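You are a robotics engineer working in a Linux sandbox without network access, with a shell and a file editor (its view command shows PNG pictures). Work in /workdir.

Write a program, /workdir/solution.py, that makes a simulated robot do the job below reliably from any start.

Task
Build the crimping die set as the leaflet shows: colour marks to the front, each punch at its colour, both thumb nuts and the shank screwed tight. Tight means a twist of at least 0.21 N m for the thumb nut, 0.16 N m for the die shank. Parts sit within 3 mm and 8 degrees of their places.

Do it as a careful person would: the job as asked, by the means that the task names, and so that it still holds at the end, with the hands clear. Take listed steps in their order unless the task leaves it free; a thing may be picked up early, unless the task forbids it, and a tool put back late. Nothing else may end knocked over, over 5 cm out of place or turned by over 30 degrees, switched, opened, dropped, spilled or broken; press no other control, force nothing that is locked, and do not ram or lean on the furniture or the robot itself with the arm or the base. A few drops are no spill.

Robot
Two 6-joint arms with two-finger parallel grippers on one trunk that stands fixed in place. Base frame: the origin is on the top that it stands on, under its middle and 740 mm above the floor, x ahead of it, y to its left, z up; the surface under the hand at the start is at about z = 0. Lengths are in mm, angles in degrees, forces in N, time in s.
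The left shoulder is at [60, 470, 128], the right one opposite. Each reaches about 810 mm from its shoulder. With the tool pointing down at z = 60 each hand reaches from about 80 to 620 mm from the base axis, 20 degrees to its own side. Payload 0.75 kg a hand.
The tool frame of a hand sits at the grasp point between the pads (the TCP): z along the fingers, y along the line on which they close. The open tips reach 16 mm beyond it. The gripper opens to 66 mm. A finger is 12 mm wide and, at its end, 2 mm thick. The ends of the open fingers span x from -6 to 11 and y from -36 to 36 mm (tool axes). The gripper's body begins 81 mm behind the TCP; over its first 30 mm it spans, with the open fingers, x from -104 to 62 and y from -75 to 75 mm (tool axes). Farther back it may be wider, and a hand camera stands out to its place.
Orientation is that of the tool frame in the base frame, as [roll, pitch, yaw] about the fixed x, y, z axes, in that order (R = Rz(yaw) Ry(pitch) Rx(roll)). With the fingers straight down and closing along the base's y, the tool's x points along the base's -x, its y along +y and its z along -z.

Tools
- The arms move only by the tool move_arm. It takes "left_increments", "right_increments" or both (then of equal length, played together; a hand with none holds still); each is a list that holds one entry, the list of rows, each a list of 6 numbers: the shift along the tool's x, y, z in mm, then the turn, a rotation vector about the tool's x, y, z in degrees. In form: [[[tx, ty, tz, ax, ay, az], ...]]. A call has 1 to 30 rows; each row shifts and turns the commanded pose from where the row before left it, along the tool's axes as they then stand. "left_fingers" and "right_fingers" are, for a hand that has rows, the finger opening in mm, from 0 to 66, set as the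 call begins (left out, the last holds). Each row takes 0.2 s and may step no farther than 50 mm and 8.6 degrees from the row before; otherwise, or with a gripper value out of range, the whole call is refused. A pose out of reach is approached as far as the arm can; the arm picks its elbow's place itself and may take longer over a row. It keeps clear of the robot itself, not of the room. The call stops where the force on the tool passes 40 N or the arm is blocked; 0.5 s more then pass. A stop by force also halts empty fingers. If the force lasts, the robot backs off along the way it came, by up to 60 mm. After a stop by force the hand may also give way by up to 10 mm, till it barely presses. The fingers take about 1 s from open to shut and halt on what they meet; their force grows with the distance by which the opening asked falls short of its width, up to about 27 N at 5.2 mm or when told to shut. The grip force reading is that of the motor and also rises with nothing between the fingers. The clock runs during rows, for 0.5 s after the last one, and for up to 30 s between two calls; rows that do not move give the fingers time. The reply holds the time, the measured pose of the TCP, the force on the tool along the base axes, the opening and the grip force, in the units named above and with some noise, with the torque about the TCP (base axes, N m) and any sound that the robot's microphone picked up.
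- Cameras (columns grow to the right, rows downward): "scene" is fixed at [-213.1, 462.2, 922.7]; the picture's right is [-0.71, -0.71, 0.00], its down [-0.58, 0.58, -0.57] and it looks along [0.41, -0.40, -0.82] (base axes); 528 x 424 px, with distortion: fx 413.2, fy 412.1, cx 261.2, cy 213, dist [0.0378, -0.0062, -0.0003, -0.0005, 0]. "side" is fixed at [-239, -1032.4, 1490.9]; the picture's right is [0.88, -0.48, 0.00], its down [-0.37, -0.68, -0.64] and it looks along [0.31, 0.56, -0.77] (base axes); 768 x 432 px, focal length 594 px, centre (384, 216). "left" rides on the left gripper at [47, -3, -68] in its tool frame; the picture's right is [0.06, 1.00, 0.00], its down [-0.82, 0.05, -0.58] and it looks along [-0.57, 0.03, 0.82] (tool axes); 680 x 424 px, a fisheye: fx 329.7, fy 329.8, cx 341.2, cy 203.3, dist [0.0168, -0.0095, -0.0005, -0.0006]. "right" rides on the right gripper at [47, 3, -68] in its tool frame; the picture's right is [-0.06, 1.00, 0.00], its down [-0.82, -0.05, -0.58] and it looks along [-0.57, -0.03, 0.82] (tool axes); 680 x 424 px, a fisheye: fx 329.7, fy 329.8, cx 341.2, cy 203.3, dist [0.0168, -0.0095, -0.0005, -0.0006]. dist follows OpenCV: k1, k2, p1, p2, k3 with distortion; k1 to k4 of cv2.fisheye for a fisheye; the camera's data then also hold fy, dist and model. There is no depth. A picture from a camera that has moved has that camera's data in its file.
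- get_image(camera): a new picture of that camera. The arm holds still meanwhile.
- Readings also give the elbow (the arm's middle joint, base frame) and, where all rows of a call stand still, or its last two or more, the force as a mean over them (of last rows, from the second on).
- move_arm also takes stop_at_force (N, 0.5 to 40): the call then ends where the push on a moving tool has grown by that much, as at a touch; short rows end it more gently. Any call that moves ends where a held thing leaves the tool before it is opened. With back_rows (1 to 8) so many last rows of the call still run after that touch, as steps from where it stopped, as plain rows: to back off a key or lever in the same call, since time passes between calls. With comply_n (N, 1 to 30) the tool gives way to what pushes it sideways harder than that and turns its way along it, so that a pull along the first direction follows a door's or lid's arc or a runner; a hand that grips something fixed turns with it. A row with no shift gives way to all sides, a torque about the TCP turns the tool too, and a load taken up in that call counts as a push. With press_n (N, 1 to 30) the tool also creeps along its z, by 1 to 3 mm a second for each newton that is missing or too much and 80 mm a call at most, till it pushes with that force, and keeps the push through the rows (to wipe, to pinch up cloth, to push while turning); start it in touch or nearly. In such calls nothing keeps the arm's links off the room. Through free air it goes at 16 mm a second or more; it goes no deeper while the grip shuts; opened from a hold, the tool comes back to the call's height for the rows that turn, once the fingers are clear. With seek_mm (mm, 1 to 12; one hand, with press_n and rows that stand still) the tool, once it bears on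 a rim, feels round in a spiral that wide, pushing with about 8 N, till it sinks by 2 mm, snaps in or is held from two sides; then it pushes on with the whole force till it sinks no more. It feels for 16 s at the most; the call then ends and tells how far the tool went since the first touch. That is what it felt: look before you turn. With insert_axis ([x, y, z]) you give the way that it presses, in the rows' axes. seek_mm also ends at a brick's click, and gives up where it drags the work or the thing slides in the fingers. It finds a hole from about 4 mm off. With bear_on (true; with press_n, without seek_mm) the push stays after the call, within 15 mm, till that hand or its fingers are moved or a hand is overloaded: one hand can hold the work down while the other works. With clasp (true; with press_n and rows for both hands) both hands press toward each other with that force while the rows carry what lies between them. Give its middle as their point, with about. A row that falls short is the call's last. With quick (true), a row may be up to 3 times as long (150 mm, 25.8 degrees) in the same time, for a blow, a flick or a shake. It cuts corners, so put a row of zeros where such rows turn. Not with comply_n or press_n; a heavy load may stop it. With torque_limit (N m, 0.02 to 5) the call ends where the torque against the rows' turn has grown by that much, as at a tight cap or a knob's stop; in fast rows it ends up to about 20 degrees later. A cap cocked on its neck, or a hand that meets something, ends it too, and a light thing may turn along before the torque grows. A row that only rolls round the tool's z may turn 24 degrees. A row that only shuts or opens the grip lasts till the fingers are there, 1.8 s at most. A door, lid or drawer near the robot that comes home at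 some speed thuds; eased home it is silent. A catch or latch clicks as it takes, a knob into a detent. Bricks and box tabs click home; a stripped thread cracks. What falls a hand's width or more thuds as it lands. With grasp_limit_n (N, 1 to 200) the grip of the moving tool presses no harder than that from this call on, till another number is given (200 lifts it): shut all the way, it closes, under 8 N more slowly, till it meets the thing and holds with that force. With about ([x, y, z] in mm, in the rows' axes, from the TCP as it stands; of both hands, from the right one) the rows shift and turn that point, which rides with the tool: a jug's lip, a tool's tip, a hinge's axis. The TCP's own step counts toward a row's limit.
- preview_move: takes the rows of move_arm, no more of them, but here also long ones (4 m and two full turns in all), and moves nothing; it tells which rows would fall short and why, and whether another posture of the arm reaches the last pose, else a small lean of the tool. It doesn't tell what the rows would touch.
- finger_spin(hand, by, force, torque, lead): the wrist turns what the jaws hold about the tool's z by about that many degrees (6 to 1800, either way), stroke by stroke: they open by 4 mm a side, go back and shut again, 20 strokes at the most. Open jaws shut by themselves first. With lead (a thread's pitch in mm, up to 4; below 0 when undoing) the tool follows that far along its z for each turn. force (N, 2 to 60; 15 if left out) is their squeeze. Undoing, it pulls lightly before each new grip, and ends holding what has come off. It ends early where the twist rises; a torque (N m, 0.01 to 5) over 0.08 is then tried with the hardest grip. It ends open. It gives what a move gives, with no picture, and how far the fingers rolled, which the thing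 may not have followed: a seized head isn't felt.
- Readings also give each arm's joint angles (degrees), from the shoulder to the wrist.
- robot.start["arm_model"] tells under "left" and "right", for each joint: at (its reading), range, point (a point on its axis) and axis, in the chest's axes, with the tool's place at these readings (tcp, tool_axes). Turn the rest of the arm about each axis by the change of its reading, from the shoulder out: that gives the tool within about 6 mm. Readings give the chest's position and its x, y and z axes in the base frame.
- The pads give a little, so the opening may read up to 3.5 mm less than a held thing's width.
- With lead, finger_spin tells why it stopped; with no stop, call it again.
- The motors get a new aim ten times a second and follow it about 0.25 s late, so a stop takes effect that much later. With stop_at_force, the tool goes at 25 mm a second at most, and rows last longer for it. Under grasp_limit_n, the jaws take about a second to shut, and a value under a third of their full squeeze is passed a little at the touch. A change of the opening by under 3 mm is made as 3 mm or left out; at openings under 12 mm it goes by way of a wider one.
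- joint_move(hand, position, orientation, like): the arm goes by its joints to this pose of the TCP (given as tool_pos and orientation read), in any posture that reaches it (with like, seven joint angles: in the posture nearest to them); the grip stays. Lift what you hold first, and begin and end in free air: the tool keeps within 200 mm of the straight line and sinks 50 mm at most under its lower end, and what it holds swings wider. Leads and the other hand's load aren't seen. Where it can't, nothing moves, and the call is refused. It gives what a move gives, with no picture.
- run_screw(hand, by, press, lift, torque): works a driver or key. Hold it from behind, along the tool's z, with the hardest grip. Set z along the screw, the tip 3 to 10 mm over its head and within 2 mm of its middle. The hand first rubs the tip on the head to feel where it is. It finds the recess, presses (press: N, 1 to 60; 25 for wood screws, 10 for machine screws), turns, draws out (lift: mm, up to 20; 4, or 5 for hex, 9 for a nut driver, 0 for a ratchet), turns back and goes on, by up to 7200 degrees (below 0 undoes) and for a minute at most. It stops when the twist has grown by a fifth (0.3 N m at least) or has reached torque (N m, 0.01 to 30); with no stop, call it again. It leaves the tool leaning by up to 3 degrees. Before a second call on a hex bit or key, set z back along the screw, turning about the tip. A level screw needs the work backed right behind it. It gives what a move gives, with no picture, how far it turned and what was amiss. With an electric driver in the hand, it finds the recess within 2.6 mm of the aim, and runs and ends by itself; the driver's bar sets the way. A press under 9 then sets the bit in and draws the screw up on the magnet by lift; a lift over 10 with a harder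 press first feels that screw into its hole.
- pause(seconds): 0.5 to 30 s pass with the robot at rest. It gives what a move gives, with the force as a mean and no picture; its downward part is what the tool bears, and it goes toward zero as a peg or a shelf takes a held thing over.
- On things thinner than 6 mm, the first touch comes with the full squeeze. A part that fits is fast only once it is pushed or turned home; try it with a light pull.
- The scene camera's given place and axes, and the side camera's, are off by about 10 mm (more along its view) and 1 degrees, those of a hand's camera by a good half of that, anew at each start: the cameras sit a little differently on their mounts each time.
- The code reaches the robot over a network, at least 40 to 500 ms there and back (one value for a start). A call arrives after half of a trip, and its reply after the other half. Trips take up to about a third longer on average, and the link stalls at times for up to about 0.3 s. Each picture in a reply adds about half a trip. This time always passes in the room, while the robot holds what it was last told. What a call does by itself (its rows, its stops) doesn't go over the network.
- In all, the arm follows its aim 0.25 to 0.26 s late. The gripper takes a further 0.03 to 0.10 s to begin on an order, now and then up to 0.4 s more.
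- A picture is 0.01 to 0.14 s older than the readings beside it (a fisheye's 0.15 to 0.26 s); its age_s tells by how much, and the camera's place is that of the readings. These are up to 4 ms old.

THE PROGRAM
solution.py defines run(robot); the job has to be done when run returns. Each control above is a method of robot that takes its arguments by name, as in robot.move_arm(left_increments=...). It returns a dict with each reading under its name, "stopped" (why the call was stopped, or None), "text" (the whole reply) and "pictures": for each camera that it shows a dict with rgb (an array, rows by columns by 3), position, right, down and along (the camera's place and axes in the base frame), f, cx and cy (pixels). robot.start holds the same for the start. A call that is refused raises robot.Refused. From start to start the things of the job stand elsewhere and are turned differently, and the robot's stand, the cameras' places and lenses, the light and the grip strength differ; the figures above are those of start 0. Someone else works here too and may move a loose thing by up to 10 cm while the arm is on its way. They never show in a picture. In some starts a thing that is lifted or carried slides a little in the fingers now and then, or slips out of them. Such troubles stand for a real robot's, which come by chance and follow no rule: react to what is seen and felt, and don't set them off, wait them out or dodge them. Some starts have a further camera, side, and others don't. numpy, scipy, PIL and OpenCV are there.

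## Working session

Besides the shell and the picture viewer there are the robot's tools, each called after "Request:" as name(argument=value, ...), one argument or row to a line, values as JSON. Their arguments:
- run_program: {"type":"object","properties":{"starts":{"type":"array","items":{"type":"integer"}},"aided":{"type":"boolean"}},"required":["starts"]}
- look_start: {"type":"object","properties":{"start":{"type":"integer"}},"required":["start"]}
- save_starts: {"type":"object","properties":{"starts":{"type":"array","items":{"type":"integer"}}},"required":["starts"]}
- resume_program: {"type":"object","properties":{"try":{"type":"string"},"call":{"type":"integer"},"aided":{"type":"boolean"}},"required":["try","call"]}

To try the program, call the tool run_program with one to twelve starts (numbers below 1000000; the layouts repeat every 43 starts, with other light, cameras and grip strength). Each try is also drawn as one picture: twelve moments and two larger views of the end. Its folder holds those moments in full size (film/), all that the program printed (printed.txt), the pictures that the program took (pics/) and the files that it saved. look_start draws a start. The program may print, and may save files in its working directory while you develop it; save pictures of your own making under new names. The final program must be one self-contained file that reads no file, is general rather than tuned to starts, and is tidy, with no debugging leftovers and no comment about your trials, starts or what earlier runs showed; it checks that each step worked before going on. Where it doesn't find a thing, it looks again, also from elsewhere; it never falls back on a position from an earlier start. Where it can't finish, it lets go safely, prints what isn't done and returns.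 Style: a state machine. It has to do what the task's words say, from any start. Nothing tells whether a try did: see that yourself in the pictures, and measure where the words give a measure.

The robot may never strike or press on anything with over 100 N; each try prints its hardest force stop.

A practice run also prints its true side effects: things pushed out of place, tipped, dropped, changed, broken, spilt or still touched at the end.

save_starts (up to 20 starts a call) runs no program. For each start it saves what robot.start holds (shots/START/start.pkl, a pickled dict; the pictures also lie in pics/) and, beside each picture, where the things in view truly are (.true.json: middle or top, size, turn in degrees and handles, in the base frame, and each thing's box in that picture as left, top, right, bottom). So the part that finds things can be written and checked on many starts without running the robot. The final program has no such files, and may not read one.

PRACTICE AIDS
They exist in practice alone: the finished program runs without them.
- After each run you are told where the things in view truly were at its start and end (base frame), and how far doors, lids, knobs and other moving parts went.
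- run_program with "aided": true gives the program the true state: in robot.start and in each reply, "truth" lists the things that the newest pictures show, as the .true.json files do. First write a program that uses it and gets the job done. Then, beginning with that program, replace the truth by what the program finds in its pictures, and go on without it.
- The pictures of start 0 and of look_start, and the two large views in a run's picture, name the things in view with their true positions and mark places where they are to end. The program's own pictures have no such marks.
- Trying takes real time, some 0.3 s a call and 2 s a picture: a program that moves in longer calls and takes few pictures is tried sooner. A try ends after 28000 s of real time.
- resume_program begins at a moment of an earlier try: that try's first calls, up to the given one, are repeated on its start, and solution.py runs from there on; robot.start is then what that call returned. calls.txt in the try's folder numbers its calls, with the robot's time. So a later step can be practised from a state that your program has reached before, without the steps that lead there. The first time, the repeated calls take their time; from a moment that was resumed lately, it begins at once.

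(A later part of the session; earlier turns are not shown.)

```bash
cd /workdir && cat src/5_arm.py src/6_bench.py
```

```text
# ---------------------------------------------------------------- the arms

class Trouble(Exception):
    """A step did not go as planned."""


FRICTION = np.array([0.26, 0.5, 0.45, 0.09, 0.1, 0.3])       # how far a joint trails its command
JOINT_TOLERANCE = np.array([0.025, 0.025, 0.035, 0.06, 0.06, 0.15])


def sag(joints):
    """How far the commands have to lie beyond the joints to bear the arm's weight."""
    _, q2, q3, q4, q5, _ = np.radians(joints)
    upper, fore = np.sin(q2 + 0.2), np.sin(q2 + q3)
    hand = fore * np.cos(q5) + np.cos(q2 + q3) * np.sin(q5) * np.cos(q4)
    return np.array([0, -upper - 0.5 * fore, -0.62 * fore, 0.65 * np.sin(q4) * np.sin(q5) * fore, -0.45 * hand, 0])


class Arm:
    """One arm, its calibration, and the ways to move it. All poses taken and given are true poses."""

    def __init__(self, robot, side):
        self.robot, self.side = robot, side
        self.errors = np.zeros(15)          # joint offsets, camera mount, place of the shoulder
        self.read(robot.start)
        self.aim = self.joints              # joint angles of the commanded pose
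        self.aim_known = False
        self.bias = np.zeros(6)             # what the commands need beyond sag and friction
        self.opening = OPEN
        self.sightings = []

    def read(self, reply):
        side = self.side
        turn = Rotation.from_euler("xyz", reply[side + "_orientation"], degrees=True).as_rotvec(degrees=True)
        self.joints = backward(side, pose(reply[side + "_tool_pos"], turn))
        self.force = np.array(reply[side + "_wrist_force"], float)
        self.gap, self.grip = reply[side + "_finger_gap"], reply[side + "_grasp_force"]
        self.text = reply.get("text", "")
        self.t = reply["t"]  #D

    def tool_at(self, joints, errors=None):
        errors = self.errors if errors is None else errors
        return shift(*errors[12:]) @ forward(self.side, joints + errors[:6])

    def joints_for(self, tool):
        return backward(self.side, shift(*-self.errors[12:]) @ tool) - self.errors[:6]

    def room(self, tool):
        return joint_room(self.joints_for(tool))

    @property
    def tool(self):
        return self.tool_at(self.joints)

    @property
    def mount(self):
        return MOUNTS[self.side] @ untwist(self.errors[6:12])

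    def look(self, tag=""):
        reply = self.robot.get_image(camera=self.side)
        view = View(self, reply["pictures"][self.side]["rgb"])
        view.n = len(VIEWS)  #D
        VIEWS.append(dict(side=self.side, tag=tag, joints=self.joints, gap=self.gap, errors=self.errors.copy(), t=self.t, truth=reply.get("truth")))  #D
        np.save(f"v{view.n:03d}.npy", view.rgb); pickle.dump((VIEWS, MOVES), open("log.pkl", "wb"))  #D
        return view

    def call(self, control, **arguments):
        try:
            reply = getattr(self.robot, control)(**arguments)
        except self.robot.Refused as refusal:
            raise Trouble(f"{control} was refused: {refusal}") from refusal
        self.read(reply)
        if reply["stopped"] or "out of reach" in self.text:
            self.aim, self.aim_known = self.joints, False
            note("STOPPED", self.side, control, reply["stopped"], [l for l in self.text.split("\n") if "reach" in l])  #D
            return False
        return True

    def send(self, aims, opening=None, rest=0, **options):
        """Runs through the joint aims, one row each. Tells whether the arm got through unstopped."""
        self.opening = self.opening if opening is None else float(np.clip(opening, 0, OPEN))
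        aims = list(aims)
        aims += [aims[-1] if aims else self.aim] * rest
        for first in range(0, len(aims), 30):
            tools = [forward(self.side, q) for q in [self.aim] + aims[first:first + 30]]
            rows = [twist(inverse(a) @ b).round(4).tolist() for a, b in zip(tools, tools[1:])]
            before = self.joints  #D
            self.aim = aims[first:first + 30][-1]
            if not self.call("move_arm", **{self.side + "_increments": [rows], self.side + "_fingers": self.opening}, **options):
                return False
            MOVES.append((self.side, self.t, before, self.aim, self.joints, self.force, self.gap, self.grip, len(rows), self.aim_known))  #D
        return True

    def regain_aim(self):
        """Commands a pose outright, so that the commanded pose is known again. Only in free air."""
        aim = self.joints + sag(self.joints)
        tool = forward(self.side, aim)
        self.aim_known = self.call(
            "joint_move", hand=self.side, position=tool[:3, 3].tolist(),
            orientation=Rotation.from_matrix(tool[:3, :3]).as_euler("xyz", degrees=True).tolist(),
            like=np.insert(aim * JOINT_SIGNS[self.side], 2, 0).tolist())
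        self.aim = aim if self.aim_known else self.joints

    def sweep(self, path, opening=None, speed=1.0):
        """Moves through free air along straight lines in joint space, starting and ending gently."""
        fine, start = [self.aim], self.joints
        for q in path:
            fine += list(np.linspace(fine[-1], q + sag(q), 13)[1:])
        tools = [forward(self.side, q) for q in fine]
        steps = np.array([twist(inverse(a) @ b) for a, b in zip(tools, tools[1:])])
        length = np.r_[0, np.cumsum(np.maximum(norm(steps[:, :3], 1) / (44 * speed), norm(steps[:, 3:], 1) / 7.6) + 1e-6)]
        pace = np.r_[0.3, 0.7, np.ones(max(0, int(np.ceil(length[-1] - 2)))), 0.7, 0.3]
        marks = np.cumsum(pace) / pace.sum() * length[-1]
        aims = np.array([np.interp(marks, length, column) for column in np.transpose(fine)]).T
        aims += FRICTION * np.clip(2 * np.diff([start, *aims], axis=0), -1, 1)
        self.bias = np.zeros(6)
        if not self.send(aims, opening, rest=1):
            raise Trouble(f"the {self.side} arm was stopped on its way")

    def nudge(self, goal, opening=None, rest=0, learn=True):
        """One straight move toward the goal that allows for the joints' friction, and learns what is still missing."""
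        start, before = self.tool, self.joints
        way = twist(inverse(start) @ goal)
        rows = int(np.ceil(max(norm(way[:3]) / 14, norm(way[3:]) / 5, 0.5)))
        error = self.joints_for(goal) - before
        direction = np.sign(error) * (abs(error) > JOINT_TOLERANCE)
        path = [self.joints_for(start @ untwist(way * (row + 1) / rows)) for row in range(rows)]
        aims = [np.where(direction != 0, q + sag(q) + self.bias + direction * FRICTION, self.aim) for q in path]
        if not self.send(aims, opening, rest):
            raise Trouble(f"the {self.side} arm was stopped")
        if learn:
            moved, lag = self.joints - before, self.aim - self.joints - sag(self.joints)
            stuck = np.clip(self.bias, lag - FRICTION, lag + FRICTION) + 0.03 * direction
            self.bias = np.clip(np.where(moved * direction > 0.08, lag - direction * FRICTION, stuck), -3, 3)

    def miss(self, goal, point):
        """How far a point of the tool is from where the goal would put it."""
        return apply(goal, point) - apply(self.tool, point)

    def settle(self, goal, point=TIP, tolerance=0.8, tries=5, opening=None):
        """Nudges in free air until the point is at its place, sideways within the tolerance."""
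        for attempt in range(tries):
            self.nudge(goal, opening)
            miss = self.miss(goal, point)
            if norm(miss[:2]) < tolerance and abs(miss[2]) < tolerance + 0.5 and norm(twist(inverse(self.tool) @ goal)[3:]) < tolerance + 0.1:
                break
        note("   settle", attempt + 1, miss, twist(inverse(self.tool) @ goal)[3:], self.force)  #D

    def lower(self, goal, steps, force=8.0, point=TIP):
        """Goes down the goal's vertical until it is there or bears on something; gives the height that is left."""
        free, bias, stalls = [], self.bias, 0
        trace = []  #D
        while (left := -self.miss(goal, point)[2]) > 0.4:
            step = min(steps(left), left + 0.3)
            self.nudge(shift(z=left - step) @ goal)
            gone = left + self.miss(goal, point)[2]
            push = self.force[2] - np.median(free[-4:]) if free else 0.0
            trace.append(f"{left - gone:.1f}:{self.miss(goal, point)[0]:.1f},{self.miss(goal, point)[1]:.1f}:{self.force[2]:.0f}")  #D
            if gone > 0.6 * step and push < force:
                free.append(self.force[2])
                bias, stalls = self.bias, 0
            else:
                stalls += 1
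                if push > 2.5 * force or (gone < 0.5 * step and push > force) or stalls > 4:
                    break
        note("   lower", " ".join(trace))  #D
        self.bias = bias
        return -self.miss(goal, point)[2]

    def rise(self, height, step=100.0):
        """Goes straight up, correcting after each step."""
        start = self.tool
        for z in np.linspace(0, height, int(np.ceil(height / step)) + 1)[1:]:
            goal = shift(z=z) @ start
            if self.room(goal) > -2:
                self.nudge(goal)

    def set_fingers(self, opening):
        self.send([], opening, rest=4)

    def note_sighting(self, view, thing, fit):
        """Keeps a fit of the shoe or the fingers for the calibration."""
        doubt = np.linalg.inv(fit.information + 1e-4 * np.eye(6)) + np.diag(np.square([0.25] * 3 + [0.1] * 3))
        self.sightings.append((thing, view.joints, inverse(view.camera) @ fit.pose, np.linalg.cholesky(np.linalg.inv(doubt)).T))

    def misfit(self, errors, shoe):
        mount = MOUNTS[self.side] @ untwist(errors[6:12])
        expected = np.array([1, 0.5, 0.5, 5, 5, 5, 8, 8, 8, 0.7, 0.7, 0.7, 10, 10, 10])
        terms = [errors / expected]
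        for thing, joints, seen, weight in self.sightings:
            frame = inverse(shoe) @ self.tool_at(joints, errors) if thing == "shoe" else np.eye(4)
            terms.append(weight @ twist(frame @ mount @ seen))
        return np.concatenate(terms)


VIEWS, MOVES = [], []  #D
def calibrate(arms, shoe):
    """Fits the arms' errors and the shoe's place to all sightings; gives the shoe's pose."""
    def misfit(x):
        return np.concatenate([arm.misfit(errors, on_table(*x[:3])) for arm, errors in zip(arms, x[3:].reshape(-1, 15))])

    start = np.r_[shoe[:2, 3], heading(shoe), np.concatenate([arm.errors for arm in arms])]
    best = least_squares(misfit, start, loss="soft_l1", f_scale=2, max_nfev=8).x
    for arm, errors in zip(arms, best[3:].reshape(-1, 15)):
        arm.errors = errors
    note("calib", best[:3], [len(a.sightings) for a in arms], float(np.sqrt((misfit(best) ** 2).mean())), *[a.errors for a in arms])  #D
    return on_table(*best[:3])


# ---------------------------------------------------------------- the bench and the ways across it

SIGHT = np.array([341.0, 120.0])     # the pixel at which things are looked at: clear of the fingers
TRAVEL_MARGIN = 24.0


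class Bench:
    """What is known to stand on the table."""

    def __init__(self):
        self.shoe = None
        self.leaflet = leaflet_shape(760).moved(shift(470))
        self.parts = [Part(step.kind) for step in STEPS] + [Part(RACK)]
        self.bare = None

    @property
    def loose(self):
        return [part for part in self.parts if part.rest is not None]

    def assembly(self, without=None):
        """The shoe with all that is on it, in its own frame."""
        return sum((part.shape for part in self.parts if part.seated and part is not without), SHOE)

    def fixtures(self, without=None):
        if self.shoe is None:
            return MAST + ARM_BASES + self.leaflet + Shape().box(300, 400, 0, 130, x=300)
        return MAST + ARM_BASES + self.leaflet + self.assembly(without).moved(self.shoe)

    def obstacles(self, without=None):
        return sum((part.shape for part in self.loose if part is not without), self.fixtures(without))

    def is_bare(self, points):
        cells = np.round((np.asarray(points)[:, :2] - MAP_CORNER) / MAP_CELL).astype(int)
        return self.bare[tuple(np.clip(cells, 0, np.subtract(self.bare.shape, 1)).T)] > 0.5

    def is_on_table(self, part):
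        x, y = part.place[:2, 3]
        ring = [(x + 45 * np.cos(a), y + 45 * np.sin(a)) for a in np.arange(16) * np.pi / 8]
        return -45 < x < 740 and abs(y) < 640 and self.is_bare(ring).mean() > 0.4

    def update(self, views, held=None, any_way=False):
        """Takes in where the pictures show the loose parts; a part that has gone from its place counts as lost."""
        wanted = [part for part in self.parts if not part.seated and part is not held]
        fixtures = self.fixtures()
        found = [part for part in find_parts(views, list(dict.fromkeys(part.kind for part in wanted)), fixtures, any_way)
                 if part.score > 0.4 and self.is_on_table(part)]
        clears = [view.clear_of(fixtures) for view in views]
        unconfirmed = []
        for part in wanted:
            same = [new for new in found if new.kind is part.kind and part.rest and apart(new.place, part.place) < 20]
            if same:
                found.remove(same[0])
                part.rest, part.place = same[0].rest, same[0].place
                continue
            if part.rest and part.kind is not RACK:
                likenesses = [view.likeness(part.kind.colour) for view in views]
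                evidence = colour_evidence(part, views, likenesses, clears)
                if evidence is not None and evidence < 0.2:
                    part.rest = None
            unconfirmed.append(part)
        for new in found:
            owners = [part for part in unconfirmed if part.kind is new.kind
                      and (part.rest is None or (new.score > 0.6 and apart(new.place, part.place) < 125))]
            if owners and not any(clash(new, part) for part in self.loose if part not in owners):
                part = min(owners, key=lambda part: part.rest is not None)
                part.rest, part.place = new.rest, new.place
                unconfirmed.remove(part)
                note("found", part.kind.name, part.rest.name, new.score, part.place[:3, 3], heading(part.place))  #D


def free_space(obstacles, cloud, tool, enough=40.0):
    points = apply(tool, cloud)
    return min(obstacles.clearance(points, enough), points[:, 2].min())


def raised(arm, joints, height):
    """Joint angles that lift the tool to the height, or as near to it as the arm gets."""
    tool = arm.tool_at(joints)
    lifted = shift(z=max(0.0, height - tool[2, 3])) @ tool
    inward = unit(np.r_[SHOULDER[arm.side][:2] - tool[:2, 3], 0])
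    for pull in (0, 15, 30, 50, 75, 100, -25, -50):
        candidate = arm.joints_for(shift(*pull * inward) @ lifted)
        if joint_room(candidate) > min(0, joint_room(joints) - 1):
            return candidate
    return joints


def route(arm, goal, obstacles, cloud):
    """Joint waypoints from where the arm is to the goal: up, across and down, no higher than needed."""
    start, end = arm.joints, arm.joints_for(goal)
    ends = [(tool[:3, 3], free_space(obstacles, cloud, tool) - 4) for tool in (arm.tool, goal)]

    def spare(q):
        tool = arm.tool_at(q)
        needed = min([TRAVEL_MARGIN] + [space + 0.15 * norm(tool[:3, 3] - place) for place, space in ends])
        return free_space(obstacles, cloud, tool) - needed

    def least_spare(path):
        least = np.inf
        for a, b in zip([start] + path, path):
            for q in np.linspace(a, b, 2 + int(abs(a - b) @ (8, 8, 6, 3, 3, 2) / 20))[1:]:
                least = min(least, spare(q))
                if least < best[0]:
                    return least
        return least

    def paths():
        if abs(start - end).max() < 25:
            yield [end]
        for height in (130, 165, 200, 240, 290):
            yield [raised(arm, start, height), raised(arm, end, height), end]
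        chance = np.random.default_rng(0)
        for scatter in np.linspace(5, 35, 40):
            up, over = raised(arm, start, 240), raised(arm, end, 240)
            yield [up, np.clip((up + over) / 2 + scatter * chance.normal(size=6), JOINT_LOW, JOINT_HIGH), over, end]

    best = -14.0, None
    for path in paths():
        best = max(best, (least_spare(path), path), key=lambda option: option[0])
        if best[0] >= 0:
            break
    if best[1] is None:
        raise Trouble(f"no clear way for the {arm.side} arm")
    return best[1]


def viewpoints(arm, target, distances, leans):
    """Reachable tool poses from which the camera sees the target clear of the fingers."""
    sight = arm.mount[:3, :3] @ rays(SIGHT)
    for distance, lean, yaw in product(distances, leans, range(0, 360, 20)):
        tool = pointing_down(yaw, lean)
        tool[:3, 3] = target - tool[:3, :3] @ (arm.mount[:3, 3] + distance * sight)
        if arm.room(tool) > 3 and norm(tool[:2, 3] - SHOULDER[arm.side][:2]) > 170:
            yield tool, distance, lean
```

```bash
cd /workdir && cat src/7_plan.py src/8_job.py
```

```text
# ---------------------------------------------------------------- choosing arm, grasp and way

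HOVER = 55.0            # over a grasp, where the part is looked at
ENTRY_HOVER = 14.0      # over the height at which a part starts to engage
RELAY_COST = 10.0
FITTING_LEANS, CARRYING_LEANS = (0, 10, -10, 18, 25), (0, 12, -12, 24, -24, 34, 42)
NEXT_REST = {"lying": "upright", "on end": "upright", "on its side": "on end"}


@dataclass
class Move:
    """One pick and place. grasp is the tool's pose in the part's frame; target the part's pose at the end."""
    arm: Arm
    grasp: np.ndarray
    target: np.ndarray
    cost: float
    rest: Rest = None       # how it will lie on the table; None if it goes to its seat


def cheapest(moves):
    return min((move for move in moves if move), key=lambda move: move.cost, default=None)


def spans(kind, grasp):
    """The part's width between the pads, and the opening with which the fingers come down around it."""
    bounds = kind.shape.moved(inverse(grasp)).bounds
    low, high = bounds[:, 0], bounds[:, 1]
    between = (low[:, 2] < TIP[2] - 1) & (high[:, 2] > 0) & (low[:, 0] < 8) & (high[:, 0] > 0)
    width = 2 * abs(bounds[between, :, 1]).max() if between.any() else kind.width
    return width, min(OPEN, width + 18)


def strain(q):
    """How awkward a posture is for careful work."""
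    stretched, flat_wrist, near_limit = max(0, 45 - q[2]) / 12, max(0, 35 - q[4]) / 15, max(0, 14 - joint_room(q)) / 7
    return stretched ** 2 + flat_wrist ** 2 + near_limit ** 2 + (q[5] / 140) ** 2


class Planner:
    """Plans the next move of one part among the things on the bench."""

    def __init__(self, arms, bench, part, step, refused):
        self.arms, self.bench, self.part, self.kind, self.step, self.refused = arms, bench, part, part.kind, step, refused
        self.obstacles = bench.obstacles(without=part)
        self.seat = bench.shoe @ step.seat

    def best_tool(self, arm, tools, cloud, hover, least):
        """Cost and index of the best of these tool poses, each reached straight down from hover above it."""
        ranked = []
        for index, tool in enumerate(tools):
            postures = [arm.joints_for(shift(z=z) @ tool) for z in (0, hover)]
            if min(map(joint_room, postures)) > 1 and not any(abs(postures[0] - q).max() < 9 for side, q in self.refused if side == arm.side):
                ranked.append((max(map(strain, postures)), index))
        best = np.inf, None
        for cost, index in sorted(ranked):
            if cost >= best[0]:
                break
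            points = apply(tools[index], cloud)
            if points[:, 2].min() < 1 or points[cloud[:, 2] < -30, 2].min() < 9:
                continue
            space = min(self.obstacles.clearance(points[cloud[:, 2] < limit] + (0, 0, z), 18) for z, limit in ((0, -3), (12, 20), (30, 20), (hover, 20)))
            if space > least and self.obstacles.clearance(points, 5) > 0.8:
                best = min(best, (cost + (max(0, 14 - space) / 4) ** 2, index))
        return best

    def picks(self, arm, part, leans, turning):
        """Grasps by which the arm can take the part, with their costs."""
        kind, placed = self.kind, part.pose
        vertical = abs(placed[2, 2]) > 0.9
        across = placed[:3, 2 if part.rest.name == "on its side" else 1]
        facing = np.degrees(np.arctan2(-across[0], across[1]))
        for lean, yaw in product(leans, (facing, facing + 180)[:1 if vertical and not kind.period else 2]):
            tool = pointing_down(yaw, lean)
            if part.rest.name == "upright":
                tool[:3, 3] = apply(placed, (0, 0, kind.pinch)) - tool[:3, :3] @ (TIP * (not self.step.torque, 1, 1) + (0, 0, -abs(lean) / 14))
            else:
                ahead = rotation((0, 0, yaw))[:, 0] * -np.sign(lean) * turning * (kind.period > 0 or not vertical)
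                middle = apply(placed, (0, 0, kind.height / 2))
                reach = np.vstack(part.shape.corners) - middle
                point = middle + ahead * max(0, (reach @ ahead).max() - 8) + (0, 0, max(0, reach[:, 2].max() - 14))
                tool[:3, 3] = point - tool[:3, :3] @ (TIP - (0, 0, 4))
            grasp = inverse(placed) @ tool
            turns = [about_z(angle) for angle in range(0, 360 if vertical and not kind.period else 1, 15)]
            cost, index = self.best_tool(arm, [placed @ turn @ grasp for turn in turns], gripper_cloud(spans(kind, grasp)[1]), HOVER, 4)
            if index is not None:
                yield cost, turns[index] @ grasp, lean

    def seating(self, arm, grasp):
        """Cost and pose of the best way to hold the part in its seat with this grasp."""
        targets = [self.seat @ about_z(angle) for angle in range(0, 360, self.kind.period or 15)]
        cloud = gripper_cloud(min(OPEN, spans(self.kind, grasp)[0] + 8))
        cost, index = self.best_tool(arm, [target @ grasp for target in targets], cloud, self.step.entry + ENTRY_HOVER, 2.5)
        return cost, None if index is None else targets[index]

    def direct(self, part):
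        if part.rest.name != "upright":
            return None
        best = None
        for lean, arm in product(FITTING_LEANS[:1] if self.step.torque else FITTING_LEANS, self.arms):
            if best is None or (lean / 10) ** 2 < best.cost:
                for cost, grasp, _ in self.picks(arm, part, [lean], False):
                    seating, target = self.seating(arm, grasp)
                    if target is not None:
                        best = cheapest([best, Move(arm, grasp, target, 0.5 * cost + seating + (lean / 10) ** 2)])
        return best

    def spots(self, rest, arms):
        """Free places on the table for the part, those handiest for the arms first."""
        def far(spot):
            return sum((max(0, abs(norm(spot - SHOULDER[arm.side][:2]) - 360) - 50) / 50) ** 2 for arm in arms) + norm(spot - self.seat[:2, 3]) / 400

        (x0, y0, _), (x1, y1, _) = rest.shape.bounds[:, 0].min(0) - 6, rest.shape.bounds[:, 1].max(0) + 6
        footprint = np.array(list(product(np.arange(x0, x1 + 8, 8), np.arange(y0, y1 + 8, 8), [8])))
        for spot in sorted(np.array(list(product(range(40, 520, 22), range(-440, 441, 22))), float), key=far):
            places = [on_table(*spot, yaw) for yaw in range(0, 360, 30)]
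            if self.obstacles.clearance(np.array([[*spot, 8]])) > 30:
                places = [place for place in places if self.bench.is_bare(apply(place, footprint)).all()
                          and self.obstacles.clearance(apply(place, footprint)) > 16]
                if places:
                    yield places

    def via_table(self, part, rest, then):
        """The best move that sets the part down to lie in this way; then gives the move that would follow."""
        turning = rest is not part.rest
        leans = (-38, -34, 52, 56) if turning else CARRYING_LEANS if part.rest.name == "upright" else (0, 12, -12)
        picks = [(arm, *pick) for arm in self.arms for pick in self.picks(arm, part, leans, turning)]
        if not picks:
            return None
        fitters = [arm for arm in self.arms if norm(self.seat[:2, 3] - SHOULDER[arm.side][:2]) < 640]
        fitter = min(fitters or self.arms, key=lambda arm: norm(self.seat[:2, 3] - SHOULDER[arm.side][:2]))
        carrier = min(picks, key=lambda pick: pick[1])[0]
        lift = shift(z=-self.kind.raised * (rest.name == "upright"))
        flips = [about_z(0), about_z(180)] + [about_y(180) @ shift(z=-self.kind.height) @ about_z(a) for a in (0, 180) if self.kind.reversible]
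        moves = []
        for places, _ in zip(self.spots(rest, [carrier] if turning else [carrier, fitter]), range(40)):
            if self.kind.period:
                groups = [[place] for place in places]
            else:
                groups = [places] if rest.name != "lying" else [[place] for place in places]
            for group in groups:
                options = []
                for arm, cost, grasp, lean in picks:
                    targets = [place @ lift @ rest.part @ (flip if turning else np.eye(4)) for place in group for flip in flips[:4 if turning else 1]]
                    if not self.kind.period and not turning and abs(rest.part[2, 2]) > 0.9:
                        grasp_turn = about_z(-heading(grasp))
                        targets = [target @ grasp_turn for target in targets]
                    targets = [target for target in targets if (target @ grasp)[2, 2] < -0.5 and abs((target @ grasp)[2, 1]) < 0.1]
                    cloud = gripper_cloud(spans(self.kind, grasp)[1])
                    placing, index = self.best_tool(arm, [target @ grasp for target in targets], cloud, 35, 6)
                    if index is not None:
                        options.append(Move(arm, grasp, targets[index], 0.5 * (cost + placing) + (not turning) * (lean / 25) ** 2, rest))
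                move = cheapest(options)
                following = move and then(Part(self.kind, rest, group[0]))
                if following:
                    move.cost += RELAY_COST + following.cost
                    moves.append(move)
            if len(moves) >= 5:
                break
        return cheapest(moves)

    def turn_over(self, part):
        """A move that brings a part a quarter turn nearer to standing."""
        name = NEXT_REST.get(part.rest.name, "on end" if self.kind.period else "lying")
        rest = next((rest for rest in self.kind.rests if rest.name == name), None)
        return rest and self.via_table(part, rest, lambda later: (name == "upright" and self.direct(later)) or Move(None, None, None, 3 * RELAY_COST))

    def plan(self):
        part = self.part
        if part.rest.name != "upright":
            return self.turn_over(part) or self.via_table(part, part.rest, self.turn_over)
        direct = self.direct(part)
        if direct and direct.cost < RELAY_COST + 2:
            return direct
        return cheapest([direct, self.via_table(part, part.rest, self.direct)])


# ---------------------------------------------------------------- the job

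class Job:
    def __init__(self, robot):
        self.arms = [Arm(robot, "right"), Arm(robot, "left")]
        self.bench = Bench()
        self.views = []
        self.active = None

    def use(self, arm):
        if self.active not in (None, arm):
            self.park(self.active)
        self.active = arm

    def park(self, arm):
        self.travel(arm, shift(330, SHOULDER[arm.side][1], 230) @ pointing_down(0))

    def travel(self, arm, goal, opening=None):
        if not arm.aim_known:
            arm.regain_aim()
        arm.sweep(route(arm, goal, self.bench.obstacles(), gripper_cloud(OPEN)), opening)

    def view_of(self, arm, target, distances, leans, tag=""):
        """Goes to the handiest clear viewpoint and takes a picture; None if there is none."""
        def effort(option):
            tool, distance, lean = option
            return abs(arm.joints_for(tool) - arm.joints) @ (1, 1, 1, 0.7, 0.7, 0.4) / 4 + 40 * distances.index(distance) + 25 * leans.index(lean)

        obstacles, cloud = self.bench.obstacles(), gripper_cloud(OPEN)
        for tool, _, _ in sorted(viewpoints(arm, np.array(target, float), distances, leans), key=effort):
            if free_space(obstacles, cloud, tool) > TRAVEL_MARGIN + 5:
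                self.use(arm)
                self.travel(arm, tool, OPEN)
                return arm.look(tag)
        return None

    def sight_fingers(self, view, first):
        edges, tool = finger_edges(view.gap), view.tool
        starts = [tool @ shift(x, 0, z) for x, z in product((-8, 0, 8), repeat=2)] if first else [tool]
        fits = [view.fit(edges, tool, Shape(), (8, 8, 8, 0.7, 0.7, 0.7), (9, 6, 4, 2, 1.5, 1.2) if first else (3, 2, 1.2, 1.2), start) for start in starts]
        best = max(fits, key=lambda fit: fit.support)
        note("fingers", view.n, best.support, twist(inverse(tool) @ best.pose))  #D
        if best.support > 0.7:
            view.arm.note_sighting(view, "fingers", best)

    def guess_shoe(self, view):
        """Looks for the shoe by its colour and edges in one picture."""
        likeness = view.likeness("shoe")
        best = Fit(np.eye(4))
        for middle, size, _ in view.blobs(likeness, 2500)[:2]:
            x, y, _ = view.ground(middle, SHOE_TOP)
            options = [view.overlap(likeness, SHOE_BLOCK, on_table(x, y, yaw), 40) for yaw in range(0, 180, 6)]
            score, place = max(options, key=lambda option: option[0])
            if score > 0.5:
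                place = view.overlap(likeness, SHOE_BLOCK, place, 10)[1]
                fit = view.fit(SHOE, place, view.covers(), (25, 25, 25, 6, 6, 6), (9, 7, 5, 4, 3, 2, 1.5, 1.2, 1.2))
                best = max(best, fit, key=lambda fit: fit.support * fit.count)
        note("guess", view.n, best.support, best.count, best.pose[:3, 3], heading(best.pose))  #D
        return best

    def sight_shoe(self, view):
        shoe, covers = self.bench.shoe, view.covers()
        if any(thing == "shoe" for thing, *_ in view.arm.sightings):
            fit = view.fit(SHOE, shoe, covers, (15, 15, 15, 4, 4, 4), (5, 4, 3, 2, 1.5, 1.2, 1.2), view.slide(SHOE, shoe, covers, 24))
        else:
            fit = self.guess_shoe(view)
            if fit.pose[:3, 0] @ shoe[:3, 0] < 0:
                fit = view.fit(SHOE, fit.pose @ about_z(180), covers, (5, 5, 5, 2, 2, 2), (1.2,))
        note("shoe", view.n, view.arm.side, fit.support, fit.count, twist(inverse(shoe) @ fit.pose))  #D
        if fit.support > 0.62 and fit.count > 150:
            view.arm.note_sighting(view, "shoe", fit)
            return True
        return False

    def survey(self):
        for arm in self.arms:
            side = np.sign(SHOULDER[arm.side][1])
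            for x, y in ((230, 350), (400, 350), (520, 300), (500, 90), (370, 110), (230, 100), (80, 110), (90, 280)):
                view = self.view_of(arm, (x, side * y, 0), (350, 420), (-12, 0, 12), "survey")
                if view:
                    self.views.append(view)
        for arm in self.arms:
            for i, view in enumerate([view for view in self.views if view.arm is arm][:3]):
                self.sight_fingers(view, first=not arm.sightings)
                calibrate([arm], np.eye(4))

    def calibrate_arms(self):
        blue = sorted(self.views, key=lambda view: -view.likeness("shoe").sum())
        fit = max((self.guess_shoe(view) for view in blue[:4]), key=lambda fit: fit.support * fit.count)
        self.bench.shoe = on_table(*fit.pose[:2, 3], heading(fit.pose))
        for arm in self.arms[::-1]:
            obstacles, cloud = self.bench.obstacles(), gripper_cloud(OPEN)
            options = [(arm.joints_for(tool), tool, distance)
                       for tool, distance, _ in viewpoints(arm, self.bench.shoe[:3, 3] + (0, 0, 30), (250, 300, 360, 440), (-25, -10, 5, 20, 35))
                       if tool[2, 3] > 150 and free_space(obstacles, cloud, tool, 60) > 50]
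            chosen = [min(options, key=lambda option: option[2] + abs(option[0][3:] - (0, 70, 0)).sum())]
            for _ in range(7):
                chosen.append(max(options, key=lambda option: min(norm((option[0] - q) * (1, 1, 1, 1, 1, 0.6)) for q, _, _ in chosen) - option[2] / 6))
            self.use(arm)
            while chosen:
                _, tool, _ = chosen.pop(int(np.argmin([abs(q - arm.joints).max() for q, _, _ in chosen])))
                self.travel(arm, tool)
                view = arm.look("calibrate")
                self.views.append(view)
                if self.sight_shoe(view):
                    self.bench.shoe = calibrate(self.arms, self.bench.shoe)
        for view in self.views[:16]:
            self.sight_shoe(view)
        self.bench.shoe = calibrate(self.arms, self.bench.shoe)
        pickle.dump((self.bench.shoe, {a.side: a.errors for a in self.arms}), open("cal.pkl", "wb"))  #D


def run(robot):
    job = Job(robot)
    job.survey()
    job.calibrate_arms()
    job.arms[0].look("end")
    print(job.arms[0].t, time.process_time())
```

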